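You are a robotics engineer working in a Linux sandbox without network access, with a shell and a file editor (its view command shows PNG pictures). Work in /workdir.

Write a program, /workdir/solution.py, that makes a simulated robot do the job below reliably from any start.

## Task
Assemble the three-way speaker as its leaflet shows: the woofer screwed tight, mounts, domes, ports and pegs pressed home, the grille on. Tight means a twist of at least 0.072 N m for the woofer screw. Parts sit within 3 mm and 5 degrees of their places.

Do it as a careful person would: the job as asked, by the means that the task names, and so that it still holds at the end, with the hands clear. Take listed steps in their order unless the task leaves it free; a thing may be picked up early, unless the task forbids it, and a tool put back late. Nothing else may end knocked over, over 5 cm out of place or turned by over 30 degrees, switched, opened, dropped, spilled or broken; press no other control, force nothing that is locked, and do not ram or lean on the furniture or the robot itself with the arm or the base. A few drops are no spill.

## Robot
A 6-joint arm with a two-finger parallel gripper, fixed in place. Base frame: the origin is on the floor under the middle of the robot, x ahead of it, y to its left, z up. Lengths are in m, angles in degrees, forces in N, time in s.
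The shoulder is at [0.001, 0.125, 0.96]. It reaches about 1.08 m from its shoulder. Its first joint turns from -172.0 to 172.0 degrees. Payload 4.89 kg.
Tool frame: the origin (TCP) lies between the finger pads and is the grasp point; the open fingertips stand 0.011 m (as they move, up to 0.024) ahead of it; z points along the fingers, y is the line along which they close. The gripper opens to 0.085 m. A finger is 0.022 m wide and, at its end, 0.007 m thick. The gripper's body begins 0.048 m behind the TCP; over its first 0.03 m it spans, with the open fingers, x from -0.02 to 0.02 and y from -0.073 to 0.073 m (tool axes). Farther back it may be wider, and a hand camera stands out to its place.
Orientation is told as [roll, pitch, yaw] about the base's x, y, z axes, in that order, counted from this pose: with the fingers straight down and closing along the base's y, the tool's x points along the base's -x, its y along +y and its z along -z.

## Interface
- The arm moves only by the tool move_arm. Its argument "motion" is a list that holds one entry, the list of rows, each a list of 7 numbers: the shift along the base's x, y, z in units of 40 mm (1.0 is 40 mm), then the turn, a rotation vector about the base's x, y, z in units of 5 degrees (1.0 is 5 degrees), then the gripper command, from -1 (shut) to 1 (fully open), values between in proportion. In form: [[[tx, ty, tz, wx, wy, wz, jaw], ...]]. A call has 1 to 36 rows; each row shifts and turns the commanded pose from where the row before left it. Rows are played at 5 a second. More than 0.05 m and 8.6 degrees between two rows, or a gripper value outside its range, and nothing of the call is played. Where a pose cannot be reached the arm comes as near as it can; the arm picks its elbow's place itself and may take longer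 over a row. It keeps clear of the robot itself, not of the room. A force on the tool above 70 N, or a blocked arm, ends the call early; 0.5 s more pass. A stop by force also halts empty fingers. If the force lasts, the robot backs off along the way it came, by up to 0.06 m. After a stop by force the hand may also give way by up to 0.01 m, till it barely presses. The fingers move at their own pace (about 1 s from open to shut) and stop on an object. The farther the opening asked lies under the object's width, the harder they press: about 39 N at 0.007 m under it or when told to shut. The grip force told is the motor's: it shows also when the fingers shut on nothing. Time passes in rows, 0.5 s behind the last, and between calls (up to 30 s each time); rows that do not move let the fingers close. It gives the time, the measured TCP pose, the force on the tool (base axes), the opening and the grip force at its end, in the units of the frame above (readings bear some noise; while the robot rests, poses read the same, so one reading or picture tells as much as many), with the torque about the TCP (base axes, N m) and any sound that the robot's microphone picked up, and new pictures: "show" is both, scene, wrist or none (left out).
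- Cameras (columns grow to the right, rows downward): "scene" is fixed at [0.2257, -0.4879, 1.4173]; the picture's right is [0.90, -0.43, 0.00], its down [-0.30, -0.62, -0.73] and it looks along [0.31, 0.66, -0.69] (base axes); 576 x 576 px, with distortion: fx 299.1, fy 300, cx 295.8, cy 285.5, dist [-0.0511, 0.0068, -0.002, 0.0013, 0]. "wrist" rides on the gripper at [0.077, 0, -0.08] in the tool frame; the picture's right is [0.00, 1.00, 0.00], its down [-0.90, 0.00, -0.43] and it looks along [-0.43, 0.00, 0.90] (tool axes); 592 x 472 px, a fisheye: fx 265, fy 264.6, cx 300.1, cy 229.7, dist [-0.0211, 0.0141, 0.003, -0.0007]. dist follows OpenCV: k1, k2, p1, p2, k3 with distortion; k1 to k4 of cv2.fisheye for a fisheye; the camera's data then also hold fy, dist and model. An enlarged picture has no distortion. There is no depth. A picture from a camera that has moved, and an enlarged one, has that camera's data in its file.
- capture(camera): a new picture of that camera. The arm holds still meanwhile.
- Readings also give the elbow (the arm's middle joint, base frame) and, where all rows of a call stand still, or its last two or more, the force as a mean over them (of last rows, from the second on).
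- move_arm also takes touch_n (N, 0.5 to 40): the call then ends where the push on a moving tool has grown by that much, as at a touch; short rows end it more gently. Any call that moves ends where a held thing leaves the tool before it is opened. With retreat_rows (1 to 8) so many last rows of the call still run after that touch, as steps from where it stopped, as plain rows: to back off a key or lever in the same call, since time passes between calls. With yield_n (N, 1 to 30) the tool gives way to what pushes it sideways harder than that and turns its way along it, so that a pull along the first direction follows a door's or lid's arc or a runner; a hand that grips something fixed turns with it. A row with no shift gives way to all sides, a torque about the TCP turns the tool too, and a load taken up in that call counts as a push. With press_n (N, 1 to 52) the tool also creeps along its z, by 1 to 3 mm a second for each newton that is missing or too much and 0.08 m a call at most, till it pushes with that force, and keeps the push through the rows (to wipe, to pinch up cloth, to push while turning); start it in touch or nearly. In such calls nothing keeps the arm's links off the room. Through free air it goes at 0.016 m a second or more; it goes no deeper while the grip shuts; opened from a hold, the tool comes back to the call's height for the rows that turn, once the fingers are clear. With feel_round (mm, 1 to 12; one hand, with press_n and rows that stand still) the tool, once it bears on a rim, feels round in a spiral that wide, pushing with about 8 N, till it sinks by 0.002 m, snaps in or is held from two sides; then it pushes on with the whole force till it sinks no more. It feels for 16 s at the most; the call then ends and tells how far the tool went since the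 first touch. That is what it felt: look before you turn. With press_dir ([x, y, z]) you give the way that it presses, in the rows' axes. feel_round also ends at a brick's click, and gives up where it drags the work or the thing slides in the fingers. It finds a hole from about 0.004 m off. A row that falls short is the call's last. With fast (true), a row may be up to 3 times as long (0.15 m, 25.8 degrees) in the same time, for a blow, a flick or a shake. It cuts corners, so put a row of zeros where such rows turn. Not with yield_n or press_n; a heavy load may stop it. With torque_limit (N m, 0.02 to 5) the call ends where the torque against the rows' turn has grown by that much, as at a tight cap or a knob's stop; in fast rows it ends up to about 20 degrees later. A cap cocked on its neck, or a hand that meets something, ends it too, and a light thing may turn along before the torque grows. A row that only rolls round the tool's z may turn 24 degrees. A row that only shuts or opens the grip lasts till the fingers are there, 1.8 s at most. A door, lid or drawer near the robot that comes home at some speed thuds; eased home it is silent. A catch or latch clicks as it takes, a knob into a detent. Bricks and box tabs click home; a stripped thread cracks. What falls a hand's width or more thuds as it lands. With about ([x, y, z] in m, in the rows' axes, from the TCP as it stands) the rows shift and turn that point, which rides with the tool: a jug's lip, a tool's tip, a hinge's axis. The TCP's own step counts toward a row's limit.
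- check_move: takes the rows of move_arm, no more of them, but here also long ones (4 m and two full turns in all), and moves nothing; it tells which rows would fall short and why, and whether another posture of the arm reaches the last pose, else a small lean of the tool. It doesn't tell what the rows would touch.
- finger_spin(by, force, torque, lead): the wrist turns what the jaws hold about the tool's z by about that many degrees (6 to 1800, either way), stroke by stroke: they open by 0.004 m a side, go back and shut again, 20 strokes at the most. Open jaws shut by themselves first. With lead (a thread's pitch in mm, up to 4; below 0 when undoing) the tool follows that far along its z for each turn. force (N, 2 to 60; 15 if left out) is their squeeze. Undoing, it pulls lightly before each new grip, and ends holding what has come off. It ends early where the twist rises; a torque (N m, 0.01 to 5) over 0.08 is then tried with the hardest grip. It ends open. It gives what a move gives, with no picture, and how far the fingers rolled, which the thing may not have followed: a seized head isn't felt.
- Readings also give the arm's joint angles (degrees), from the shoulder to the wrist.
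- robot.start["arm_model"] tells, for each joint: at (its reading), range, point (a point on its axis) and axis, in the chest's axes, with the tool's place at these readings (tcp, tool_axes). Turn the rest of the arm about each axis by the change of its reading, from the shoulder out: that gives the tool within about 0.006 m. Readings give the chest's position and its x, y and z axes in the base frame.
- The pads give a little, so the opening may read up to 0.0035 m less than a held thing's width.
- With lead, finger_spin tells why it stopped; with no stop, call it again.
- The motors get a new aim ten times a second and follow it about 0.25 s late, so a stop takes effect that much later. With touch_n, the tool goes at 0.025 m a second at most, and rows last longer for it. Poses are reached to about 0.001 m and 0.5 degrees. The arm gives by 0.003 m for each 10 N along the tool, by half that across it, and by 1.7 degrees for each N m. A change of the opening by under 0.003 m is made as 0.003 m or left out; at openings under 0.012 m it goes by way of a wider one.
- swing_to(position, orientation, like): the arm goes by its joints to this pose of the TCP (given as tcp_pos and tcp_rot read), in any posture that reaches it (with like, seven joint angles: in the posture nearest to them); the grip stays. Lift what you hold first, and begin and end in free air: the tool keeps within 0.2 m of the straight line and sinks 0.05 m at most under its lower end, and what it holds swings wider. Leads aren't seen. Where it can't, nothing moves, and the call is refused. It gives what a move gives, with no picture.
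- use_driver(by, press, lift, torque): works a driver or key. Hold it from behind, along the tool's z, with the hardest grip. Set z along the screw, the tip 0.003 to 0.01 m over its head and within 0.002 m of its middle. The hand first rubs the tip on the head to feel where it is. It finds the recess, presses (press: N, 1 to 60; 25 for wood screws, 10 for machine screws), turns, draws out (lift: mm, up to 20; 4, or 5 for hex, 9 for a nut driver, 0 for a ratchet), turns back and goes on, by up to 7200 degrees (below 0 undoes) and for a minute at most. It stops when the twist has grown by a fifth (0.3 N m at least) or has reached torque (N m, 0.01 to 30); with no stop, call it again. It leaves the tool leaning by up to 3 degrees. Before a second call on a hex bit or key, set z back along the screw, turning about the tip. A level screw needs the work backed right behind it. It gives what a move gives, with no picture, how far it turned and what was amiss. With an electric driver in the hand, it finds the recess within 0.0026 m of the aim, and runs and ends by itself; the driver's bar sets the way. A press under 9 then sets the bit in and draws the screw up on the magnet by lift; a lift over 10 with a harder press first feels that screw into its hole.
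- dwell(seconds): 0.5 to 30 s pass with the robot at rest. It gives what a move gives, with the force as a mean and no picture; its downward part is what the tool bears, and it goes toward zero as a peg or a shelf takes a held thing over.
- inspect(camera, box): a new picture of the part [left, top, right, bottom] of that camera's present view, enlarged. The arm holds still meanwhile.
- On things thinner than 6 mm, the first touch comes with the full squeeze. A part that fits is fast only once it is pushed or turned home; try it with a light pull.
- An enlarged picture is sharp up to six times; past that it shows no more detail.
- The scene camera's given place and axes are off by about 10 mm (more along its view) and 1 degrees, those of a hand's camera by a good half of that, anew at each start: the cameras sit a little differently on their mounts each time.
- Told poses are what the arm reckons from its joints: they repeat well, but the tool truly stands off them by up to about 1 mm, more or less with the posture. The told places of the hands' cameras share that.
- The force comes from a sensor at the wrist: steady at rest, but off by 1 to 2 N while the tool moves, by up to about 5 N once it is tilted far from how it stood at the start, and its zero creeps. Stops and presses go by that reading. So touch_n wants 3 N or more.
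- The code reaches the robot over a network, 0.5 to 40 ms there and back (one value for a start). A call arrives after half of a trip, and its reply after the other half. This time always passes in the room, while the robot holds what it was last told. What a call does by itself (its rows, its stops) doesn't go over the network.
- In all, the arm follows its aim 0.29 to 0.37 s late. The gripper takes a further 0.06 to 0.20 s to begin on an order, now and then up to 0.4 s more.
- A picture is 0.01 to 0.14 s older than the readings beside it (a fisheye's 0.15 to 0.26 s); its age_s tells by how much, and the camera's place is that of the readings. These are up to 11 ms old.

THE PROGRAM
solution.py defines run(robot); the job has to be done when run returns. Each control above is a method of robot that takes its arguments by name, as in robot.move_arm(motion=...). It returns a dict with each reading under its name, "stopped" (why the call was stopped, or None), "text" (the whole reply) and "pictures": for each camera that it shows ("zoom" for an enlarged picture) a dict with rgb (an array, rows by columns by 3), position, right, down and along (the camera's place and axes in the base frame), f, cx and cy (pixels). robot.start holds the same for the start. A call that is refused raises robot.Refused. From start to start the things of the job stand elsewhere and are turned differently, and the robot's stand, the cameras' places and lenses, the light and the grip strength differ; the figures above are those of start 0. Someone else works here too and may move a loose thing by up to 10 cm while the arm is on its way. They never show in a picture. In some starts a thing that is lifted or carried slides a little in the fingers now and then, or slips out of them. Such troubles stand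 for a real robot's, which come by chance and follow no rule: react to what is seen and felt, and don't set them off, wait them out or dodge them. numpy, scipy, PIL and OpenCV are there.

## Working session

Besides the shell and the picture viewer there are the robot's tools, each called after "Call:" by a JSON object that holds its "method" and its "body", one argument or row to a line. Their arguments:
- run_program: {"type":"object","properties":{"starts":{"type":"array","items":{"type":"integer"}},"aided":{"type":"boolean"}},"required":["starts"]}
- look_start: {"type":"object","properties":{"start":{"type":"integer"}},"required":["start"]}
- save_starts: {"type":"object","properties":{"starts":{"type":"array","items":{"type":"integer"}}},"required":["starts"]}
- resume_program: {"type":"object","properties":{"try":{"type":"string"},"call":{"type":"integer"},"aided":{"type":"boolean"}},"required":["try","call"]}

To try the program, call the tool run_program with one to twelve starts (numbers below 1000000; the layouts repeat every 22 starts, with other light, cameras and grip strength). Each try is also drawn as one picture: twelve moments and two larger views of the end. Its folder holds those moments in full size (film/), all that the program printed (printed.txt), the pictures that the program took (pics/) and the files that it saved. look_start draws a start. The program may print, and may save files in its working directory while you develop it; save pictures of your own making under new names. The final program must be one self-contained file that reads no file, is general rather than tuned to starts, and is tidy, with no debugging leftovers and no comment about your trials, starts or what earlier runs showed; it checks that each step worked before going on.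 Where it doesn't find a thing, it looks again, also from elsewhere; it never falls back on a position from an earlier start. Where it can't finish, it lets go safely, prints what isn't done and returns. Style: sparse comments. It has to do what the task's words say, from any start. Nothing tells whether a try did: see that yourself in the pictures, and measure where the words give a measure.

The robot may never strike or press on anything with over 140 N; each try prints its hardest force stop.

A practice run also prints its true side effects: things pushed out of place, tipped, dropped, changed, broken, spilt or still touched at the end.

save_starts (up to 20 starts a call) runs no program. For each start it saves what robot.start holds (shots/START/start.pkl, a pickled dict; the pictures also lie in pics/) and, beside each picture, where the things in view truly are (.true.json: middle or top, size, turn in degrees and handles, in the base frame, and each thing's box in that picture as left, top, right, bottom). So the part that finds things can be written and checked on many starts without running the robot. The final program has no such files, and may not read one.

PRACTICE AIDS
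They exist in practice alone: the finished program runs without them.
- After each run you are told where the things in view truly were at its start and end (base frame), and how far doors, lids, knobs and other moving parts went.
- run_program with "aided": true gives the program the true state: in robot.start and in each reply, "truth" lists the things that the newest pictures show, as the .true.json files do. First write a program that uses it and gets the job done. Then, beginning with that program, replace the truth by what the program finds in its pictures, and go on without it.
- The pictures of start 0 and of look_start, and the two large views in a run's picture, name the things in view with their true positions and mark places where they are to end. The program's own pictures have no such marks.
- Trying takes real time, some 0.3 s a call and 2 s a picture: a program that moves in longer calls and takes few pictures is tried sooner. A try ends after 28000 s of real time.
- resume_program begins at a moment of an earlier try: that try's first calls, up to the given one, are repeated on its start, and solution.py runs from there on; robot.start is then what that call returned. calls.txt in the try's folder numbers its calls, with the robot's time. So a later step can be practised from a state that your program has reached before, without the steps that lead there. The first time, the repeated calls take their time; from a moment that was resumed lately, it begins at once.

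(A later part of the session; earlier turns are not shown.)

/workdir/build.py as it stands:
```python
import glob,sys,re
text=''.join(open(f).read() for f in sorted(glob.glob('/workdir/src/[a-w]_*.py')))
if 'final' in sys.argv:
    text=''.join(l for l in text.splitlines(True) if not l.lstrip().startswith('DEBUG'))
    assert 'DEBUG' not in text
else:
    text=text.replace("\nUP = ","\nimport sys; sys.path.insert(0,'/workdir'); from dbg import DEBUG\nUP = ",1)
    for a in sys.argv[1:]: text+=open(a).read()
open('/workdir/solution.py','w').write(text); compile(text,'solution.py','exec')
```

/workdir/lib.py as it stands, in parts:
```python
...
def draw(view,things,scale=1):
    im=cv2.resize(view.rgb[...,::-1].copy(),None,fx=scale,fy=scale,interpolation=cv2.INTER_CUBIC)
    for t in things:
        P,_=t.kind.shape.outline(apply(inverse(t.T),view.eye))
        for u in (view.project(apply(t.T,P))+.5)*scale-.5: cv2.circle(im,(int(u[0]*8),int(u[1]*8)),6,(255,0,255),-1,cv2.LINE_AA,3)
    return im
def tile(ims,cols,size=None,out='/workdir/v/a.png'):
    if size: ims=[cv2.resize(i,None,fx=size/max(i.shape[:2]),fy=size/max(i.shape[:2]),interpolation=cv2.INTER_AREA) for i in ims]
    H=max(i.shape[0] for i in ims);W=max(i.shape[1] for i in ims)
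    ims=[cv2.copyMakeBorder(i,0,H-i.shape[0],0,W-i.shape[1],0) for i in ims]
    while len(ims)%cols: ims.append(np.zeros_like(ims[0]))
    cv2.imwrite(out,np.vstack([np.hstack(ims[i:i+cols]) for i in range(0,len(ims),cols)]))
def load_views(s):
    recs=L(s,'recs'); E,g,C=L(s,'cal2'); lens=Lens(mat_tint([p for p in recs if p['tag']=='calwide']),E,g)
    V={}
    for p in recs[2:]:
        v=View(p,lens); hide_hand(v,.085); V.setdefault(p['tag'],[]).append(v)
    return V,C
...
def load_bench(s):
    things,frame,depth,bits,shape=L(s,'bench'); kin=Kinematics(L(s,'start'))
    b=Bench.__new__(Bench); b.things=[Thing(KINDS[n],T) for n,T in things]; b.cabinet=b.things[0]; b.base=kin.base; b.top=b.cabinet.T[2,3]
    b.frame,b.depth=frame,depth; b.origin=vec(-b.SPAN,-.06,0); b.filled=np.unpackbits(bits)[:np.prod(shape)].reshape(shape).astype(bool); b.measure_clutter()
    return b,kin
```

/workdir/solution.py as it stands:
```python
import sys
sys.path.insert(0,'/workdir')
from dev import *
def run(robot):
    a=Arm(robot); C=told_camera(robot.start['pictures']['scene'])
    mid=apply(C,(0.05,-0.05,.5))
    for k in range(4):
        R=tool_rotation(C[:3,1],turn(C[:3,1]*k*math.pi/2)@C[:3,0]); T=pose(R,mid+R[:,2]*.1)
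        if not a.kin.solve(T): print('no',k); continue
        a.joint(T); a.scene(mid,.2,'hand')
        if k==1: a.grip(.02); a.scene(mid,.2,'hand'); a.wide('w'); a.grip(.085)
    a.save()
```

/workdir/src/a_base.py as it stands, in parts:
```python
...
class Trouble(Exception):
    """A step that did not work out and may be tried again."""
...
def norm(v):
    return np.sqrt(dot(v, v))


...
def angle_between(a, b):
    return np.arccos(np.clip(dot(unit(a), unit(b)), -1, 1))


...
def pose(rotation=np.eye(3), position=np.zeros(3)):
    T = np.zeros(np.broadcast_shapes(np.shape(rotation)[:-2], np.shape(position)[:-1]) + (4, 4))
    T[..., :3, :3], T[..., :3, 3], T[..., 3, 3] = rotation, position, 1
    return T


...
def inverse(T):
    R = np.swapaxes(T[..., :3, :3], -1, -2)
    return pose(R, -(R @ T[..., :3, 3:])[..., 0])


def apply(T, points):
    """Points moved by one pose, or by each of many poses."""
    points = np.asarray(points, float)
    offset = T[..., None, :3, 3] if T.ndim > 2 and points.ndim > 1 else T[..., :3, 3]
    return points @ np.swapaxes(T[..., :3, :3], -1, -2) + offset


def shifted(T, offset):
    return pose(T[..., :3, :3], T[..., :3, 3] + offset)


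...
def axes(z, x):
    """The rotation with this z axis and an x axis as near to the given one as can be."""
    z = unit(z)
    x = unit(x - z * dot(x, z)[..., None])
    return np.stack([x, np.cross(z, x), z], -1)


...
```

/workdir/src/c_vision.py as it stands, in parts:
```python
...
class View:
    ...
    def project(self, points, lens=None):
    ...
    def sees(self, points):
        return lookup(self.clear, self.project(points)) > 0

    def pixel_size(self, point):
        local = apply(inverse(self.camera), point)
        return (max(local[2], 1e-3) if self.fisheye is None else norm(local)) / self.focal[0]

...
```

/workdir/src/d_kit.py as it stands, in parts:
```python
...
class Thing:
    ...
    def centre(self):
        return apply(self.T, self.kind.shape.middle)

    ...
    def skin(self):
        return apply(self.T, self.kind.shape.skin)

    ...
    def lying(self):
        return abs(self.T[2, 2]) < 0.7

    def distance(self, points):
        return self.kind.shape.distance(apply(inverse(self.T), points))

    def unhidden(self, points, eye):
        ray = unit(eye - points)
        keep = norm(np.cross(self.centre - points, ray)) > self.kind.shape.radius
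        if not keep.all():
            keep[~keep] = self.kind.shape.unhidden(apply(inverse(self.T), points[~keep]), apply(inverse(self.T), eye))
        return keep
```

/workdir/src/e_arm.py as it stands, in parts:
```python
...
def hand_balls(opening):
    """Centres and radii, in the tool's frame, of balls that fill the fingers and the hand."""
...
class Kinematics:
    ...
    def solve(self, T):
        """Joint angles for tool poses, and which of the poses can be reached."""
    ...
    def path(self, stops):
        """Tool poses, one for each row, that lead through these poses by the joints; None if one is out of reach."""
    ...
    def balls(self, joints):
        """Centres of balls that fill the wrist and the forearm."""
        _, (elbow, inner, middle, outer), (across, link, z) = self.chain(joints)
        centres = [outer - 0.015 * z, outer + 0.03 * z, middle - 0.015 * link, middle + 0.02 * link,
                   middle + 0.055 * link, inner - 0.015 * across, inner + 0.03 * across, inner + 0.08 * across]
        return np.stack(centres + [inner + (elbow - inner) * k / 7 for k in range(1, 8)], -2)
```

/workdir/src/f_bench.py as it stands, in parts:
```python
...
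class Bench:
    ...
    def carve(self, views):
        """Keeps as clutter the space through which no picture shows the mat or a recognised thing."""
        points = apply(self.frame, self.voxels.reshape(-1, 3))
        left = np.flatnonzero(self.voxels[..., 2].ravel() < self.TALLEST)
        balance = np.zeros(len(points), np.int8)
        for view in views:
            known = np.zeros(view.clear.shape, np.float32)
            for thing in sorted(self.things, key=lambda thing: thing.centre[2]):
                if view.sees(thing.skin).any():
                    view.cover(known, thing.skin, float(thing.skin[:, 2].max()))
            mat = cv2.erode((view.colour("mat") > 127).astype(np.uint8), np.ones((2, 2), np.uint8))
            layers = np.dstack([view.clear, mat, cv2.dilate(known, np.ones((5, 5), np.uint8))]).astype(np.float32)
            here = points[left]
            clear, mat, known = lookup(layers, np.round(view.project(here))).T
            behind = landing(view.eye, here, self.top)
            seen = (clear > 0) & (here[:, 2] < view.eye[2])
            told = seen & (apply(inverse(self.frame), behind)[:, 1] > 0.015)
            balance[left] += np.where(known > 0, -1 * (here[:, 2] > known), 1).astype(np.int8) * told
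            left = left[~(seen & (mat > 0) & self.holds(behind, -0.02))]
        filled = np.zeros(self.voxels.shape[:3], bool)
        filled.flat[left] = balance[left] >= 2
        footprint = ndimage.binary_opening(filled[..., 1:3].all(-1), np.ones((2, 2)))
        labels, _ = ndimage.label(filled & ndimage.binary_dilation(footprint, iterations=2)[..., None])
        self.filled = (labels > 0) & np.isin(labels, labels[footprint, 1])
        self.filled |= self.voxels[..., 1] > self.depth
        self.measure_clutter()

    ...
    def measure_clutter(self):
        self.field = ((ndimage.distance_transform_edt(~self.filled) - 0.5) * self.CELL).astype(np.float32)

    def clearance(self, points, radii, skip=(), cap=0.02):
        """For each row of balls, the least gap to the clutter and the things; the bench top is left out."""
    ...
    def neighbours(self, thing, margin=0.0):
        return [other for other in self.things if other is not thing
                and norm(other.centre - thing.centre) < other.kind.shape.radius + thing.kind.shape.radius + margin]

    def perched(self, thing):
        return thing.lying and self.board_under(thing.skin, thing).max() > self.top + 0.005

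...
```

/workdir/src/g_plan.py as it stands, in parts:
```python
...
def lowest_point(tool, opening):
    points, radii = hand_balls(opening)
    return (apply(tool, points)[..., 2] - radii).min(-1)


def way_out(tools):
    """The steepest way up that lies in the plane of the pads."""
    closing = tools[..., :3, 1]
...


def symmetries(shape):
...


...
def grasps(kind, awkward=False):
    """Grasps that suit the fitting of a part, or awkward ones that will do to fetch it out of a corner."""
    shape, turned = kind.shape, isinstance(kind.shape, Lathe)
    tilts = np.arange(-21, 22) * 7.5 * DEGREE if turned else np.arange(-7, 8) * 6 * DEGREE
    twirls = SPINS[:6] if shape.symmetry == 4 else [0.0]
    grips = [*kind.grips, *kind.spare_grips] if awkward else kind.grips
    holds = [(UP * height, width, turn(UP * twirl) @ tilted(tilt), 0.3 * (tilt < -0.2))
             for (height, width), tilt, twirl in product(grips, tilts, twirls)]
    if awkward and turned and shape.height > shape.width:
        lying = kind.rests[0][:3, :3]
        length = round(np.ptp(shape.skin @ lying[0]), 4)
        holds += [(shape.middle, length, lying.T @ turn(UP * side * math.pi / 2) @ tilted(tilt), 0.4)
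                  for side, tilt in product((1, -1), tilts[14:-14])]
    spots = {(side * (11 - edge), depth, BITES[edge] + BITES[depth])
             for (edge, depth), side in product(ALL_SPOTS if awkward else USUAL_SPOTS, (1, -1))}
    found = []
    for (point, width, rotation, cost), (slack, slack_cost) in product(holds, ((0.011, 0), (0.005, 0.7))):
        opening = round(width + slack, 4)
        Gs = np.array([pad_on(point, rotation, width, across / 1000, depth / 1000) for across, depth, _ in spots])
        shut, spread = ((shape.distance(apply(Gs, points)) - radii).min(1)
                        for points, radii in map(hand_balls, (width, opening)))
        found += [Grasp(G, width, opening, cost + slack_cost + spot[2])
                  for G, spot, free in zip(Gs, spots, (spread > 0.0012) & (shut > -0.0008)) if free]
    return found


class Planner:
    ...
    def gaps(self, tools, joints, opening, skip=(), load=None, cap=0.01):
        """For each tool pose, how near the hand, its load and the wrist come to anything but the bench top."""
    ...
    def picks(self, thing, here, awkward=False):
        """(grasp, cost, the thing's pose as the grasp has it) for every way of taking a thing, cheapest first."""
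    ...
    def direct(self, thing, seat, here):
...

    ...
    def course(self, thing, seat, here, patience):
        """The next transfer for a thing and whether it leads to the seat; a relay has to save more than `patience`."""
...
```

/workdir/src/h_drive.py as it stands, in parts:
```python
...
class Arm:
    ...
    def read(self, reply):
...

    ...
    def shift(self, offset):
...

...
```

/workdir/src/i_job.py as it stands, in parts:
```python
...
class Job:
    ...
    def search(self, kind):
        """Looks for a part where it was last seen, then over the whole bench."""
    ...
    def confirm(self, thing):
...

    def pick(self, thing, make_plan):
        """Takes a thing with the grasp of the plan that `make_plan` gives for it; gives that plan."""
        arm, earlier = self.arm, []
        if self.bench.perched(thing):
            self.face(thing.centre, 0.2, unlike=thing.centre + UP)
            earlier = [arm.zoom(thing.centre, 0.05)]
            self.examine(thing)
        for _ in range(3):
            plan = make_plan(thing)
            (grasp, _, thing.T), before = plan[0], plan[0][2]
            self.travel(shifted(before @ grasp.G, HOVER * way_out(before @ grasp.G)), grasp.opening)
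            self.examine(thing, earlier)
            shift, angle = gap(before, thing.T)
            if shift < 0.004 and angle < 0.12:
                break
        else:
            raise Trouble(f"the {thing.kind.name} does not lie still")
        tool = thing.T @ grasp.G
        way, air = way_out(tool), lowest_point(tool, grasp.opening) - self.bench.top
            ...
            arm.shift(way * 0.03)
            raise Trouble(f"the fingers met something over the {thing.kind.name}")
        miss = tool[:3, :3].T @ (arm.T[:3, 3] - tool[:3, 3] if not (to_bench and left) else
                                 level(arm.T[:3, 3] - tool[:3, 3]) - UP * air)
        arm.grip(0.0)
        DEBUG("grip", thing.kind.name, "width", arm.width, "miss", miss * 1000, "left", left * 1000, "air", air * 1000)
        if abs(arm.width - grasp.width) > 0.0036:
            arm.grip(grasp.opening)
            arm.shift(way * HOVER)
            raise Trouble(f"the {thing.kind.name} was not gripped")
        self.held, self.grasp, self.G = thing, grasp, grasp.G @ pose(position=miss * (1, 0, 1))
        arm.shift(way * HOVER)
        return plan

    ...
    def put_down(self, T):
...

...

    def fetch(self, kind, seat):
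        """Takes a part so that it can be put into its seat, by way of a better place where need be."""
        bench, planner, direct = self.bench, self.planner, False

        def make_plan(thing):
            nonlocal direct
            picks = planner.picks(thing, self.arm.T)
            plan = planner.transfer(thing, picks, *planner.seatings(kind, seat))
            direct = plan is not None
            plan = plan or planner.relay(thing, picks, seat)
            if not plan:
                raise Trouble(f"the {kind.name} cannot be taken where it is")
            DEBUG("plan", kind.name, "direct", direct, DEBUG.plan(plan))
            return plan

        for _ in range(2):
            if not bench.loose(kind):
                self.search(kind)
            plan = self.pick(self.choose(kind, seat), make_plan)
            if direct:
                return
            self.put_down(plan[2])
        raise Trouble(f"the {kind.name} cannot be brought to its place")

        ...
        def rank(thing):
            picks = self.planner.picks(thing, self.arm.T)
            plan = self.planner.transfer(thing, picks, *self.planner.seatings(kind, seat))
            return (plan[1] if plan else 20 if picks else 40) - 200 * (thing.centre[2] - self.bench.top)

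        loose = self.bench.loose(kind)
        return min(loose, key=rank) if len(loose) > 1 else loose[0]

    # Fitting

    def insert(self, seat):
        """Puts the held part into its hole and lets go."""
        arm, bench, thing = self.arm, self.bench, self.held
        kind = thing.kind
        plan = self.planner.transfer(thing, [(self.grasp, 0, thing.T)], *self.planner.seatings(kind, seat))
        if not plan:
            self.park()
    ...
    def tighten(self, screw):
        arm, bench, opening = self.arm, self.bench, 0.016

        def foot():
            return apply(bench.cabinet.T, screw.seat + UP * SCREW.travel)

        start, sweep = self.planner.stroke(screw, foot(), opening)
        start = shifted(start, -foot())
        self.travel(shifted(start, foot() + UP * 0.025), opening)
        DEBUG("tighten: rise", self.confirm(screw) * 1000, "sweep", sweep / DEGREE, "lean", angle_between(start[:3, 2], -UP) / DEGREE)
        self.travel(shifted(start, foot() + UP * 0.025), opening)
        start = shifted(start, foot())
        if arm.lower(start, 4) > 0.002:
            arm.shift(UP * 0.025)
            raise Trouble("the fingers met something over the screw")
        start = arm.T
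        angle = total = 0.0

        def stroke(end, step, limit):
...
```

```bash
cd /workdir; cat > t36.py <<'EOF'
import lib
from lib import *
for c in sys.argv[1:]:
    s,x,y=c.split(','); s=int(s); x=float(x); y=float(y)
    b,kin=load_bench(s); P=Planner(kin,b)
    for t in b.things:
        if t.kind in PARTS:
            if not b.perched(t): t.T[2,3]=b.top+min(t.kind.rests,key=lambda r:abs(r[2,2]-t.T[2,2]))[2,3]
            else: t.T[2,3]+=max(b.top-t.skin[:,2].min(),0)
    t=min(b.things,key=lambda t:norm(t.centre[:2]-(x,y)))
    b.things=[o for o in b.things if o.kind not in PARTS[:PARTS.index(t.kind)]]
    print('==',s,t.kind.name,t.centre,'axis',t.T[:3,2],'top',b.top,[(o.kind.name,round(o.distance(t.skin).min()*1000,1)) for o in b.neighbours(t,.05)],'clutter',b.clearance(t.skin[None],0.,b.things,cap=.2))
    opts=grasps(t.kind,True); T=pose(axes(t.T[:3,2],-UP),t.T[:3,3]); poses=T@symmetries(t.kind.shape)
    res=[]
    for op in {(g.width,g.opening) for g in opts}:
        gs=[g for g in opts if (g.width,g.opening)==op]
        tools=(poses@np.array([g.G for g in gs])[:,None]).reshape(-1,4,4); gi=np.repeat(np.arange(len(gs)),24)
        j,ok=kin.solve(tools); ok&=kin.solve(shifted(tools,HOVER*way_out(tools)))[1]&(angle_between(tools[:,:3,2],-UP)<STEEPEST)
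        ok[ok]=lowest_point(tools[ok],op[0])>b.top-.0003+.0013*(t.kind is not SCREW)
        if not ok.any(): print(op,'none'); continue
        tools,j,gi=tools[ok],j[ok],gi[ok]
        ar=np.concatenate([np.minimum(P.gaps(tools[i:i+1000],j[i:i+1000],op[0],[t])[0],P.gaps(tools[i:i+1000],j[i:i+1000],op[1],[t])[0]) for i in range(0,len(tools),1000)])
        k=ar.argmax(); pts,rad=hand_balls(op[1]); pts=np.vstack([apply(tools[k],pts),kin.balls(j[k])]); rad=np.r_[rad,kin.BALL_RADII]
        per=b.clearance(pts[:,None],rad[:,None],[t]); w=per.argmin()
        who=min([(o.distance(pts[w:w+1])[0]-rad[w],o.kind.name) for o in b.things if o is not t])
        print('  ',op,len(tools),'best gap',round(ar[k]*1000,1),'lean',round(angle_between(tools[k,:3,2],-UP)/DEGREE),'cost',gs[gi[k]].cost,'ball',apply(inverse(tools[k]),pts[w])*1000//1,rad[w],who[1] if who[0]<per[w]+1e-5 else 'clutter', 'h',round((pts[w,2]-b.top)*1000))
EOF
python3 t36.py 1,.978,.187 2,.389,.48 2,.394,.244 13,.785,.455 14,.607,.396 16,.837,-.363 20,.921,-.034 21,.91,.216
```

```text
== 1 screw [0.9777 0.1872 0.7237] axis [0.1882 0.9727 0.1357] top 0.7200317461605116 [('midrange dome', np.float64(31.1))] clutter [0.0172]
   (0.009, 0.02) 97 best gap -26.0 lean 68 cost 2.1 ball [  0.  22. -69.] 0.023 clutter h 47
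   (np.float64(0.0204), np.float64(0.0254)) 248 best gap -1.4 lean 30 cost 2.5500000000000003 ball [  7.  31. -17.] 0.0075 midrange dome h 38
   (0.009, 0.014) 97 best gap -26.0 lean 68 cost 2.8 ball [  0.  22. -69.] 0.023 clutter h 47
   (np.float64(0.0204), np.float64(0.0314)) 248 best gap -2.6 lean 30 cost 1.85 ball [ 7. 19. 14.] 0.00375 clutter h 17
== 2 peg [0.3888 0.4805 0.7262] axis [ 0.7137 -0.6984  0.0539] top 0.7185169423659293 [('grille', np.float64(-0.1))] clutter [0.1322]
   (0.0138, 0.0248) 2077 best gap -4.1 lean 11 cost 2.1 ball [-11.  19.  23.] 0.0 grille h 6
   (0.0138, 0.0188) 2077 best gap -3.0 lean 15 cost 2.45 ball [-8. 13. 15.] 0.00375 grille h 11
== 2 peg [0.3943 0.2442 0.7254] axis [-0.3113  0.9503 -0.    ] top 0.7185169423659293 [('peg block', np.float64(2.0))] clutter [0.2]
   (0.0138, 0.0248) 1542 best gap -5.4 lean 7 cost 2.1 ball [11. 19. 23.] 0.0 peg block h 5
   (0.0138, 0.0188) 1542 best gap -2.6 lean 0 cost 2.3 ball [10. 16. 24.] 0.0 peg block h 3
== 13 screw [0.7855 0.4548 0.7218] axis [ 0.8376 -0.5291  0.1357] top 0.7181023223049794 [('cabinet', np.float64(41.3)), ('tweeter mount', np.float64(51.1))] clutter [0.0334]
   (0.009, 0.02) 293 best gap -7.6 lean 15 cost 1.7500000000000002 ball [  0.  44. -56.] 0.014 cabinet h 82
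   (np.float64(0.0204), np.float64(0.0254)) 703 best gap -0.6 lean 15 cost 2.25 ball [-36.  -1. -97.] 0.025 clutter h 129
   (0.009, 0.014) 293 best gap -7.4 lean 15 cost 2.45 ball [   0.    0. -119.] 0.042 clutter h 142
   (np.float64(0.0204), np.float64(0.0314)) 703 best gap -0.6 lean 15 cost 1.5499999999999998 ball [-36.  -1. -97.] 0.025 clutter h 129
== 14 peg [0.6067 0.3963 0.7263] axis [0.8778 0.4791 0.    ] top 0.7193529392911081 [('cabinet', np.float64(-0.0)), ('grille', np.float64(26.7)), ('peg', np.float64(55.0))] clutter [0.1562]
   (0.0138, 0.0248) 691 best gap -12.6 lean 45 cost 1.4500000000000002 ball [ -7. -22.  -2.] 0.0075 cabinet h 34
   (0.0138, 0.0188) 691 best gap -11.6 lean 45 cost 1.65 ball [  7. -24.  -9.] 0.0075 cabinet h 28
== 16 peg [ 0.8366 -0.3632  0.7273] axis [0.9488 0.3155 0.0178] top 0.7201277344923434 [('grille', np.float64(0.1))] clutter [0.1963]
   (0.0138, 0.0248) 1198 best gap -4.5 lean 46 cost 2.1 ball [-11. -13.  23.] 0.0 grille h 4
   (0.0138, 0.0188) 1198 best gap -4.5 lean 46 cost 2.8 ball [ -8. -14.  20.] 0.00375 grille h 9
== 20 peg [ 0.9211 -0.0345  0.7287] axis [-0.5934 -0.7915  0.1463] top 0.7196791844809227 [('grille', np.float64(-0.7)), ('peg', np.float64(39.3))] clutter [0.1211]
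   (0.0138, 0.0248) 2840 best gap -1.9 lean 8 cost 2.1 ball [-12.  19.  23.] 0.0 grille h 8
   (0.0138, 0.0188) 2840 best gap -1.8 lean 41 cost 2.3 ball [-8. 13. 20.] 0.00375 grille h 8
== 21 peg [0.9099 0.2163 0.7272] axis [-0.3596 -0.9331 -0.    ] top 0.7202705116610632 [('cabinet', np.float64(17.7))] clutter [0.0907]
   (0.0138, 0.0248) 1111 best gap -3.0 lean 7 cost 2.1 ball [  7.  37. -25.] 0.0075 cabinet h 52
   (0.0138, 0.0188) 1111 best gap -2.3 lean 7 cost 2.8 ball [  0.  33. -30.] 0.014 cabinet h 57
```

```bash
cd /workdir; python3 - <<'EOF'
def sub(f,a,b,n=1):
    t=open(f).read(); assert t.count(a)>=1,(f,a); open(f,'w').write(t.replace(a,b) if n==0 else t.replace(a,b,n))
f='src/g_plan.py'
sub(f,"length = round(np.ptp(shape.skin @ lying[0]), 4)","length = round(float(np.ptp([shape.profile @ (side * lying[0, 0], lying[0, 2]) for side in (1, -1)])) / 1000, 4)")
sub('src/f_bench.py',"ndimage.binary_dilation(footprint, iterations=2)","ndimage.binary_dilation(footprint)")
sub('lib.py',".astype(bool); b.measure_clutter()",""".astype(bool)
    back=b.origin[1]+np.arange(shape[1])*b.CELL>depth
    b.filled&=ndimage.binary_dilation(ndimage.binary_opening(b.filled[...,1:3].all(-1),np.ones((2,2))))[...,None]|back[None,:,None]; b.measure_clutter()""")
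EOF
python3 t36.py 1,.978,.187 2,.389,.48 2,.394,.244 13,.785,.455 14,.607,.396 16,.837,-.363 20,.921,-.034 21,.91,.216 | grep -v '(0.0138\|(0.009'
```

```text
== 1 screw [0.9777 0.1872 0.7237] axis [0.1882 0.9727 0.1357] top 0.7200317461605116 [('midrange dome', np.float64(31.1))] clutter [0.0172]
   (0.0206, 0.0256) 248 best gap -1.4 lean 30 cost 2.5500000000000003 ball [  6.  31. -17.] 0.0075 midrange dome h 38
   (0.0206, 0.0316) 248 best gap -2.7 lean 30 cost 1.85 ball [ 7. 19. 14.] 0.00375 clutter h 17
== 2 peg [0.3888 0.4805 0.7262] axis [ 0.7137 -0.6984  0.0539] top 0.7185169423659293 [('grille', np.float64(-0.1))] clutter [0.1322]
   (0.051, 0.056) 1358 best gap 1.1 lean 38 cost 2.4000000000000004 ball [-12.  27.   9.] 0.0 grille h 10
   (0.051, 0.062) 1358 best gap 1.0 lean 38 cost 1.85 ball [-8. 34.  9.] 0.00375 grille h 13
== 2 peg [0.3943 0.2442 0.7254] axis [-0.3113  0.9503 -0.    ] top 0.7185169423659293 [('peg block', np.float64(2.0))] clutter [0.2]
   (0.051, 0.056) 1659 best gap 1.3 lean 0 cost 2.4000000000000004 ball [-12.  35.  19.] 0.0 peg block h 4
   (0.051, 0.062) 1659 best gap 0.5 lean 7 cost 2.2 ball [-12.  38.  18.] 0.0 peg block h 7
== 13 screw [0.7855 0.4548 0.7218] axis [ 0.8376 -0.5291  0.1357] top 0.7181023223049794 [('cabinet', np.float64(41.3)), ('tweeter mount', np.float64(51.1))] clutter [0.0334]
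   (0.0206, 0.0256) 703 best gap 8.0 lean 7 cost 2.0 ball [-36.   0. -97.] 0.025 clutter h 126
   (0.0206, 0.0316) 703 best gap 8.0 lean 7 cost 1.3 ball [-36.   0. -97.] 0.025 clutter h 126
== 14 peg [0.6067 0.3963 0.7263] axis [0.8778 0.4791 0.    ] top 0.7193529392911081 [('cabinet', np.float64(-0.0)), ('grille', np.float64(26.7)), ('peg', np.float64(55.0))] clutter [0.1562]
   (0.051, 0.056) 3760 best gap -5.9 lean 8 cost 2.9000000000000004 ball [ 12. -36. -27.] 0.009 cabinet h 51
   (0.051, 0.062) 3760 best gap -6.5 lean 8 cost 2.2 ball [ 11. -39. -28.] 0.009 cabinet h 53
== 16 peg [ 0.8366 -0.3632  0.7273] axis [0.9488 0.3155 0.0178] top 0.7201277344923434 [('grille', np.float64(0.1))] clutter [0.1963]
   (0.051, 0.056) 2697 best gap 1.3 lean 30 cost 2.9000000000000004 ball [  7. -32.  10.] 0.00375 grille h 14
   (0.051, 0.062) 2697 best gap 1.3 lean 30 cost 1.85 ball [ 11. -39.  13.] 0.0 grille h 9
== 20 peg [ 0.9211 -0.0345  0.7287] axis [-0.5934 -0.7915  0.1463] top 0.7196791844809227 [('grille', np.float64(-0.7)), ('peg', np.float64(39.3))] clutter [0.1211]
   (0.051, 0.056) 392 best gap -0.7 lean 8 cost 2.08 ball [-12.  28.  19.] 0.0 grille h 3
   (0.051, 0.062) 392 best gap -0.7 lean 8 cost 1.38 ball [-12.  31.  18.] 0.0 grille h 4
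== 21 peg [0.9099 0.2163 0.7272] axis [-0.3596 -0.9331 -0.    ] top 0.7202705116610632 [('cabinet', np.float64(17.7))] clutter [0.0907]
   (0.051, 0.056) 2596 best gap 9.9 lean 8 cost 2.9000000000000004 ball [  7. -53. -29.] 0.0075 cabinet h 53
   (0.051, 0.062) 2596 best gap 9.0 lean 8 cost 2.2 ball [  7. -56. -30.] 0.0075 cabinet h 54
```

```bash
cd /workdir; ls shots/14 shots/14/pics data/14; python3 - <<'EOF'
import json,glob
for f in glob.glob('/workdir/shots/14/pics/*.true.json'):
    d=json.load(open(f)); 
    for t in (d if isinstance(d,list) else d.get('things',d)): print(f[-20:],t if not isinstance(t,dict) else {k:v for k,v in t.items() if k!='box'})
EOF
python3 - <<'EOF'
import sys; sys.path.insert(0,'/workdir')
from lib import *
s=14; b,kin=load_bench(s); V,C=load_views(s)
t=min(b.things,key=lambda t:norm(t.centre[:2]-(.607,.396)))
views=[v for k in V for v in V[k] if v.sees(t.centre[None])[0] and b.cabinet.unhidden(t.centre[None]+UP*.005,v.eye)[0]]
views.sort(key=lambda v:v.pixel_size(t.centre))
ims=[]
for v in views[:6]:
    u=v.project(t.centre); r=int(.06/v.pixel_size(t.centre)); im=draw(v,[t],3); im=cv2.copyMakeBorder(im,3*r,3*r,3*r,3*r,0); x,y=(u*3).astype(int)+3*r
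    ims.append(cv2.resize(im[y-3*r:y+3*r,x-3*r:x+3*r],(400,400)))
tile(ims,3)
EOF
```

```text
data/14:
bench.pkl
cal.pkl
cal2.pkl
cands.pkl
recs.pkl
start.pkl
truth.pkl

shots/14:
pics
start.pkl

shots/14/pics:
000_scene.json
000_scene.png
000_scene.true.json
000_wrist.json
000_wrist.png
000_wrist.true.json
/000_wrist.true.json {'name': 'three-way cabinet', 'centre': [0.742, 0.318, 0.758], 'size': [0.28, 0.16, 0.076], 'yaw': -45.0, 'tilt': 0, 'foot_top_z': [0.72, 0.796]}
/000_wrist.true.json {'name': 'square woofer', 'centre': [0.991, 0.256, 0.753], 'size': [0.093, 0.093, 0.066], 'yaw': 123.0, 'tilt': 0, 'foot_top_z': [0.72, 0.786]}
/000_wrist.true.json {'name': 'slatted grille', 'centre': [0.504, 0.542, 0.725], 'size': [0.28, 0.16, 0.01], 'yaw': -50.0, 'tilt': 0, 'foot_top_z': [0.72, 0.73]}
/000_wrist.true.json {'name': 'woofer screw', 'centre': [0.684, 0.071, 0.723], 'size': [0.009, 0.009, 0.02], 'yaw': -85.0, 'tilt': 81, 'foot_top_z': [0.716, 0.73]}
/000_wrist.true.json {'name': 'woofer screw', 'centre': [0.759, 0.141, 0.723], 'size': [0.009, 0.009, 0.02], 'yaw': -178.0, 'tilt': 81, 'foot_top_z': [0.716, 0.73]}
/000_wrist.true.json {'name': 'woofer screw', 'centre': [0.503, 0.226, 0.723], 'size': [0.009, 0.009, 0.02], 'yaw': 154.0, 'tilt': 81, 'foot_top_z': [0.716, 0.73]}
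/000_wrist.true.json {'name': 'midrange mount', 'centre': [0.589, 0.268, 0.74], 'size': [0.06, 0.06, 0.04], 'yaw': -8.0, 'tilt': 0, 'foot_top_z': [0.72, 0.76]}
/000_wrist.true.json {'name': 'dome midrange', 'centre': [0.899, -0.082, 0.739], 'size': [0.056, 0.056, 0.038], 'yaw': -50.0, 'tilt': 0, 'foot_top_z': [0.72, 0.758]}
/000_wrist.true.json {'name': 'tweeter mount', 'centre': [0.799, 0.095, 0.735], 'size': [0.044, 0.044, 0.03], 'yaw': 37.0, 'tilt': 0, 'foot_top_z': [0.72, 0.75]}
/000_wrist.true.json {'name': 'dome tweeter', 'centre': [0.771, -0.037, 0.734], 'size': [0.04, 0.04, 0.028], 'yaw': -134.0, 'tilt': 0, 'foot_top_z': [0.72, 0.748]}
/000_wrist.true.json {'name': 'bass port', 'centre': [0.895, 0.128, 0.736], 'size': [0.035, 0.035, 0.053], 'yaw': -53.0, 'tilt': 84, 'foot_top_z': [0.715, 0.756]}
/000_wrist.true.json {'name': 'bass port', 'centre': [0.64, 0.152, 0.736], 'size': [0.035, 0.035, 0.053], 'yaw': 5.0, 'tilt': 84, 'foot_top_z': [0.715, 0.756]}
/000_wrist.true.json {'name': 'grille peg', 'centre': [0.384, 0.307, 0.727], 'size': [0.014, 0.014, 0.051], 'yaw': 178.0, 'tilt': 90, 'foot_top_z': [0.72, 0.734]}
/000_wrist.true.json {'name': 'grille peg', 'centre': [0.519, 0.38, 0.727], 'size': [0.014, 0.014, 0.051], 'yaw': -165.0, 'tilt': 90, 'foot_top_z': [0.717, 0.737]}
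/000_wrist.true.json {'name': 'grille peg', 'centre': [0.374, 0.337, 0.727], 'size': [0.014, 0.014, 0.051], 'yaw': -133.0, 'tilt': 90, 'foot_top_z': [0.72, 0.734]}
/000_wrist.true.json {'name': 'grille peg', 'centre': [0.606, 0.396, 0.727], 'size': [0.014, 0.014, 0.051], 'yaw': 119.0, 'tilt': 90, 'foot_top_z': [0.718, 0.736]}
/000_scene.true.json {'name': 'three-way cabinet', 'centre': [0.742, 0.318, 0.758], 'size': [0.28, 0.16, 0.076], 'yaw': -45.0, 'tilt': 0, 'foot_top_z': [0.72, 0.796]}
/000_scene.true.json {'name': 'square woofer', 'centre': [0.991, 0.256, 0.753], 'size': [0.093, 0.093, 0.066], 'yaw': 123.0, 'tilt': 0, 'foot_top_z': [0.72, 0.786]}
/000_scene.true.json {'name': 'slatted grille', 'centre': [0.504, 0.542, 0.725], 'size': [0.28, 0.16, 0.01], 'yaw': -50.0, 'tilt': 0, 'foot_top_z': [0.72, 0.73]}
/000_scene.true.json {'name': 'woofer screw', 'centre': [0.684, 0.071, 0.723], 'size': [0.009, 0.009, 0.02], 'yaw': -85.0, 'tilt': 81, 'foot_top_z': [0.716, 0.73]}
/000_scene.true.json {'name': 'woofer screw', 'centre': [0.759, 0.141, 0.723], 'size': [0.009, 0.009, 0.02], 'yaw': -178.0, 'tilt': 81, 'foot_top_z': [0.716, 0.73]}
/000_scene.true.json {'name': 'woofer screw', 'centre': [0.503, 0.226, 0.723], 'size': [0.009, 0.009, 0.02], 'yaw': 154.0, 'tilt': 81, 'foot_top_z': [0.716, 0.73]}
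/000_scene.true.json {'name': 'midrange mount', 'centre': [0.589, 0.268, 0.74], 'size': [0.06, 0.06, 0.04], 'yaw': -8.0, 'tilt': 0, 'foot_top_z': [0.72, 0.76]}
/000_scene.true.json {'name': 'dome midrange', 'centre': [0.899, -0.082, 0.739], 'size': [0.056, 0.056, 0.038], 'yaw': -50.0, 'tilt': 0, 'foot_top_z': [0.72, 0.758]}
/000_scene.true.json {'name': 'tweeter mount', 'centre': [0.799, 0.095, 0.735], 'size': [0.044, 0.044, 0.03], 'yaw': 37.0, 'tilt': 0, 'foot_top_z': [0.72, 0.75]}
/000_scene.true.json {'name': 'dome tweeter', 'centre': [0.771, -0.037, 0.734], 'size': [0.04, 0.04, 0.028], 'yaw': -134.0, 'tilt': 0, 'foot_top_z': [0.72, 0.748]}
/000_scene.true.json {'name': 'bass port', 'centre': [0.895, 0.128, 0.736], 'size': [0.035, 0.035, 0.053], 'yaw': -53.0, 'tilt': 84, 'foot_top_z': [0.715, 0.756]}
/000_scene.true.json {'name': 'bass port', 'centre': [0.64, 0.152, 0.736], 'size': [0.035, 0.035, 0.053], 'yaw': 5.0, 'tilt': 84, 'foot_top_z': [0.715, 0.756]}
/000_scene.true.json {'name': 'grille peg', 'centre': [0.384, 0.307, 0.727], 'size': [0.014, 0.014, 0.051], 'yaw': 178.0, 'tilt': 90, 'foot_top_z': [0.72, 0.734]}
/000_scene.true.json {'name': 'grille peg', 'centre': [0.519, 0.38, 0.727], 'size': [0.014, 0.014, 0.051], 'yaw': -165.0, 'tilt': 90, 'foot_top_z': [0.717, 0.737]}
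/000_scene.true.json {'name': 'grille peg', 'centre': [0.374, 0.337, 0.727], 'size': [0.014, 0.014, 0.051], 'yaw': -133.0, 'tilt': 90, 'foot_top_z': [0.72, 0.734]}
/000_scene.true.json {'name': 'grille peg', 'centre': [0.606, 0.396, 0.727], 'size': [0.014, 0.014, 0.051], 'yaw': 119.0, 'tilt': 90, 'foot_top_z': [0.718, 0.736]}
```

View /workdir/v/a.png

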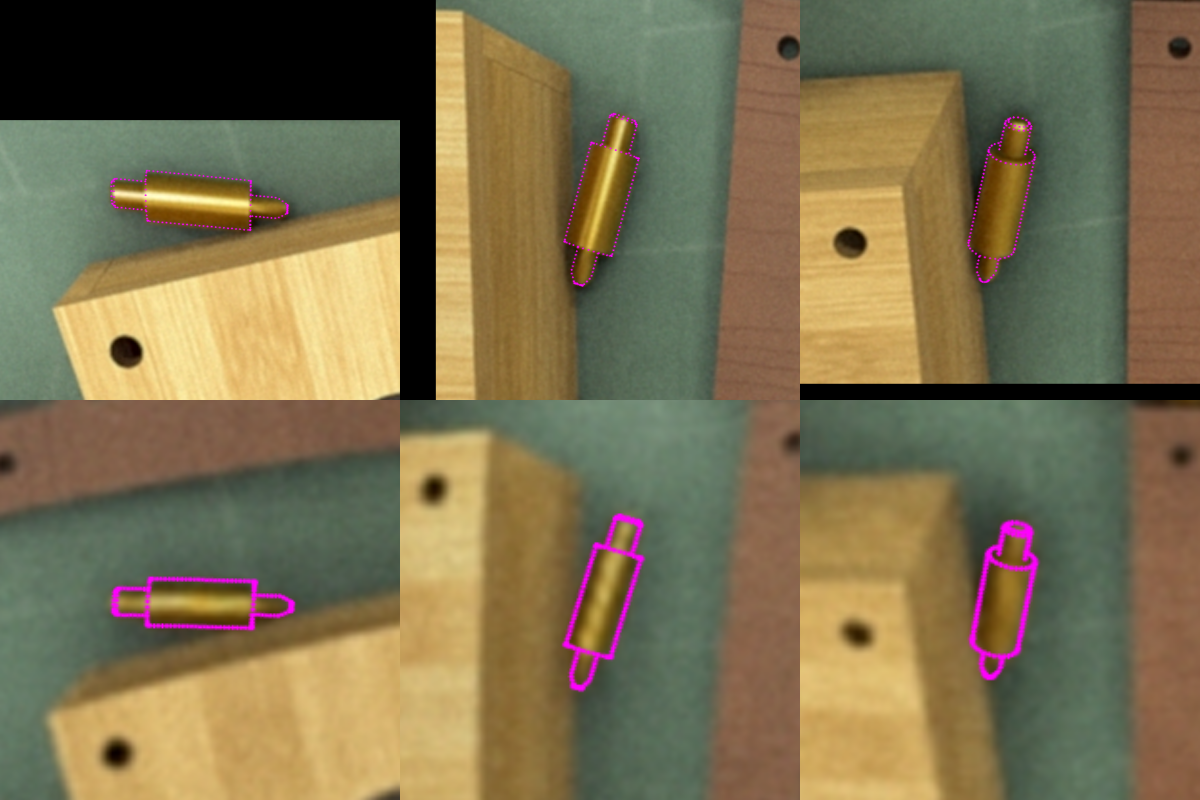

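```bash
cd /workdir; python3 - <<'EOF'
f='src/i_job.py'
t=open(f).read()
a=t.index('    def fetch('); b=t.index('    # Fitting')
t=t[:a]+'''    def fetch(self, kind, seat):
        """Takes a part so that it can be put into its seat, by way of a better place where need be."""
        if not self.bench.loose(kind):
            self.search(kind)
        thing = self.choose(kind, seat)
        for patience in (0.6, 2.0, 9.0):
            target = self.pick(thing, seat, patience)
            if target is None:
                return
            self.put_down(target)
        raise Trouble(f"the {kind.name} cannot be brought to its place")

    def choose(self, kind, seat):
        """The loose part that is easiest to bring to this seat; those that may roll go first."""
        def rank(thing):
            plan = self.planner.direct(thing, seat, self.arm.T)
            cost = plan[1] if plan else 20 if self.planner.picks(thing, self.arm.T) else 40
            return cost - 200 * (thing.centre[2] - self.bench.top)

        loose = self.bench.loose(kind)
        return min(loose, key=rank) if len(loose) > 1 else loose[0]

'''+t[b:]
t=t.replace('''    def pick(self, thing, make_plan):
        """Takes a thing with the grasp of the plan that `make_plan` gives for it; gives that plan."""
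''','''    def pick(self, thing, seat, patience):
        """Takes a thing for this seat; gives the pose in which to put it down on the way, if any."""
''')
t=t.replace('''            plan = make_plan(thing)
            (grasp, _, thing.T), before = plan[0], plan[0][2]
''','''            plan, direct = self.planner.course(thing, seat, arm.T, patience)
            if not plan:
                raise Trouble(f"the {thing.kind.name} cannot be taken where it is")
            DEBUG("plan", thing.kind.name, "direct", direct, DEBUG.plan(plan))
            (grasp, _, thing.T), before = plan[0], plan[0][2]
''')
t=t.replace('''        arm.shift(way * HOVER)
        return plan
''','''        arm.shift(way * HOVER)
        return None if direct else plan[2]
''')
t=t.replace('''        DEBUG("tighten: rise", self.confirm(screw) * 1000, "sweep",''','''        self.confirm(screw)
        DEBUG("tighten: sweep",''')
open(f,'w').write(t)
EOF
python3 build.py; ls runs | tail -3
```

```text
023_start19
023_start21
024_start0
```

Call:
{"method": "run_program", "body": {
  "starts": [34,28]
}}

```text
start 34: the program crashed; ended at 317 s after 192 calls; force stops 0; side effects: tw screw0 is still touched; picture: runs/025_start34/film.png
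truly, at the start (base frame, m): three-way cabinet middle [0.697, 0.428, 0.758], turned 56.0 degrees; square woofer middle [0.92, 0.297, 0.753], turned -128.0 degrees; slatted grille middle [0.543, 0.673, 0.725], turned -47.0 degrees; woofer screw middle [0.552, 0.229, 0.723], turned -41.0 degrees; midrange mount middle [0.451, 0.335, 0.74], turned 141.0 degrees; dome midrange middle [0.76, 0.25, 0.739], turned -2.0 degrees; tweeter mount middle [0.513, 0.285, 0.735], turned 78.0 degrees; dome tweeter middle [0.833, 0.067, 0.734], turned 117.0 degrees; bass port middle [0.733, 0.158, 0.736], turned 127.0 degrees; bass port middle [0.69, 0.024, 0.736], turned -92.0 degrees; grille peg middle [0.226, 0.505, 0.727], turned 100.0 degrees; grille peg middle [0.441, 0.516, 0.727], turned -141.0 degrees; grille peg middle [0.527, 0.738, 0.737], turned -9.0 degrees; grille peg middle [0.355, 0.369, 0.727], turned -128.0 degrees; screw block middle [0.718, 0.095, 0.73], turned -45.0 degrees
truly, at the end (base frame, m): three-way cabinet middle [0.697, 0.428, 0.758], turned 56.0 degrees; square woofer middle [0.662, 0.377, 0.785], turned -124.0 degrees; slatted grille middle [0.543, 0.673, 0.725], turned -47.0 degrees; woofer screw middle [0.705, 0.387, 0.849], turned 61.0 degrees; woofer screw middle [0.611, 0.366, 0.799], turned -123.0 degrees; woofer screw middle [0.652, 0.428, 0.799], turned 117.0 degrees; midrange mount middle [0.451, 0.335, 0.74], turned 141.0 degrees; dome midrange middle [0.76, 0.25, 0.739], turned -2.0 degrees; tweeter mount middle [0.513, 0.285, 0.735], turned 78.0 degrees; dome tweeter middle [0.833, 0.067, 0.734], turned 117.0 degrees; bass port middle [0.733, 0.158, 0.736], turned 127.0 degrees; bass port middle [0.69, 0.024, 0.736], turned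 -92.0 degrees; grille peg middle [0.226, 0.505, 0.727], turned 100.0 degrees; grille peg middle [0.441, 0.516, 0.727], turned -141.0 degrees; grille peg middle [0.527, 0.738, 0.737], turned -9.0 degrees; grille peg middle [0.355, 0.369, 0.727], turned -128.0 degrees
truly, parts that move: way bar (green end pushed in: it drives in; red: o slides from -5 (shut) to 5 (open) mm: 5 at the start, 5 to 5 on the way, 5 at the end
the woofer's holes are not over the cabinet's; trying again
Traceback (most recent call last):
  File "solution.py", line 1904, in run
    job.persist(*steps[0][1:])
    ~~~~~~~~~~~^^^^^^^^^^^^^^^
  File "solution.py", line 1855, in persist
    return step(*arguments)
  File "solution.py", line 1867, in place
    thing = self.insert(seat)
  File "solution.py", line 1756, in insert
    self.learn_from_rim(kind, seat)
    ~~~~~~~~~~~~~~~~~~~^^^^^^^^^^^^
  File "solution.py", line 1763, in learn_from_rim
    ray = unit(self.held.centre - self.study(kind, seat)[0].eye)
                                  ~~~~~~~~~~^^^^^^^^^^^^
  File "solution.py", line 1604, in study
    self.register(views, self.bench.seated(WOOFER)[0] if kind is SCREW else None)
    ~~~~~~~~~~~~~^^^^^^^^^^^^^^^^^^^^^^^^^^^^^^^^^^^^^^^^^^^^^^^^^^^^^^^^^^^^^^^^
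  File "solution.py", line 1562, in register
    self.refind_cabinet()
    ~~~~~~~~~~~~~~~~~~~^^
  File "solution.py", line 1568, in refind_cabinet
    self.face(bench.cabinet.centre + UP * 0.04, 0.34)
    ~~~~~~~~~^^^^^^^^^^^^^^^^^^^^^^^^^^^^^^^^^^^^^^^^
  File "solution.py", line 1491, in face
    self.travel(self.planner.viewpoint(target, distance, self.arm.T, width, *self.cargo(), unlike), opening)
                ~~~~~~~~~~~~~~~~~~~~~~^^^^^^^^^^^^^^^^^^^^^^^^^^^^^^^^^^^^^^^^^^^^^^^^^^^^^^^^^^^^
  File "solution.py", line 1249, in viewpoint
    cameras = pose(axes(-rays[:, None], heading(SPINS[::2])), (target + rays * distance)[:, None])
                   ~~~~^^^^^^^^^^^^^^^^^^^^^^^^^^^^^^^^^^^^^
  File "solution.py", line 117, in axes
    return np.stack([x, np.cross(z, x), z], -1)
           ~~~~~~~~^^^^^^^^^^^^^^^^^^^^^^^^^^^^
ValueError: all input arrays must have the same shape

start 28: the program crashed; ended at 241 s after 135 calls; force stops 0; side effects: tw screw2 is still touched; picture: runs/025_start28/film.png
truly, at the start (base frame, m): three-way cabinet middle [0.749, 0.474, 0.758], turned -40.0 degrees; square woofer middle [0.926, 0.315, 0.753], turned -165.0 degrees; slatted grille middle [0.533, 0.726, 0.725], turned -39.0 degrees; midrange mount middle [0.346, 0.66, 0.74], turned 135.0 degrees; dome midrange middle [0.796, 0.25, 0.739], turned -43.0 degrees; tweeter mount middle [0.619, 0.404, 0.735], turned -4.0 degrees; dome tweeter middle [0.892, 0.154, 0.734], turned 134.0 degrees; bass port middle [0.498, 0.391, 0.736], turned 20.0 degrees; bass port middle [0.706, 0.279, 0.736], turned 63.0 degrees; grille peg middle [0.516, 0.643, 0.737], turned -146.0 degrees; grille peg middle [0.663, 0.68, 0.737], turned 177.0 degrees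; grille peg middle [0.533, 0.43, 0.727], turned 160.0 degrees; grille peg middle [0.576, 0.318, 0.727], turned -156.0 degrees; peg block middle [0.424, 0.537, 0.73], turned -45.0 degrees; black terminal nut middle [0.276, 0.813, 0.73], turned -45.0 degrees; red terminal nut middle [0.226, 0.863, 0.73], turned -45.0 degrees
truly, at the end (base frame, m): three-way cabinet middle [0.749, 0.474, 0.758], turned -40.0 degrees; square woofer middle [0.701, 0.514, 0.785], turned -130.0 degrees; slatted grille middle [0.533, 0.726, 0.725], turned -39.0 degrees; woofer screw middle [0.697, 0.566, 0.799], turned 140.0 degrees; woofer screw middle [0.754, 0.518, 0.799], turned -62.0 degrees; woofer screw middle [0.648, 0.51, 0.853], turned 169.0 degrees; woofer screw middle [0.662, 0.347, 0.723], turned -43.0 degrees; midrange mount middle [0.346, 0.66, 0.74], turned 135.0 degrees; dome midrange middle [0.796, 0.25, 0.739], turned -43.0 degrees; tweeter mount middle [0.619, 0.404, 0.735], turned -4.0 degrees; dome tweeter middle [0.892, 0.154, 0.734], turned 134.0 degrees; bass port middle [0.498, 0.391, 0.736], turned 20.0 degrees; bass port middle [0.706, 0.279, 0.736], turned 63.0 degrees; grille peg middle [0.516, 0.643, 0.737], turned -146.0 degrees; grille peg middle [0.663, 0.68, 0.737], turned 177.0 degrees; grille peg middle [0.533, 0.43, 0.727], turned 160.0 degrees
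Traceback (most recent call last):
  File "solution.py", line 1904, in run
    job.persist(*steps[0][1:])
    ~~~~~~~~~~~^^^^^^^^^^^^^^^
  File "solution.py", line 1855, in persist
    return step(*arguments)
  File "solution.py", line 1867, in place
    thing = self.insert(seat)
  File "solution.py", line 1746, in insert
    self.study(kind, seat)
    ~~~~~~~~~~^^^^^^^^^^^^
  File "solution.py", line 1604, in study
    self.register(views, self.bench.seated(WOOFER)[0] if kind is SCREW else None)
    ~~~~~~~~~~~~~^^^^^^^^^^^^^^^^^^^^^^^^^^^^^^^^^^^^^^^^^^^^^^^^^^^^^^^^^^^^^^^^
  File "solution.py", line 1562, in register
    self.refind_cabinet()
    ~~~~~~~~~~~~~~~~~~~^^
  File "solution.py", line 1568, in refind_cabinet
    self.face(bench.cabinet.centre + UP * 0.04, 0.34)
    ~~~~~~~~~^^^^^^^^^^^^^^^^^^^^^^^^^^^^^^^^^^^^^^^^
  File "solution.py", line 1491, in face
    self.travel(self.planner.viewpoint(target, distance, self.arm.T, width, *self.cargo(), unlike), opening)
                ~~~~~~~~~~~~~~~~~~~~~~^^^^^^^^^^^^^^^^^^^^^^^^^^^^^^^^^^^^^^^^^^^^^^^^^^^^^^^^^^^^
  File "solution.py", line 1249, in viewpoint
    cameras = pose(axes(-rays[:, None], heading(SPINS[::2])), (target + rays * distance)[:, None])
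                   ~~~~^^^^^^^^^^^^^^^^^^^^^^^^^^^^^^^^^^^^^
  File "solution.py", line 117, in axes
    return np.stack([x, np.cross(z, x), z], -1)
           ~~~~~~~~^^^^^^^^^^^^^^^^^^^^^^^^^^^^
ValueError: all input arrays must have the same shape
```

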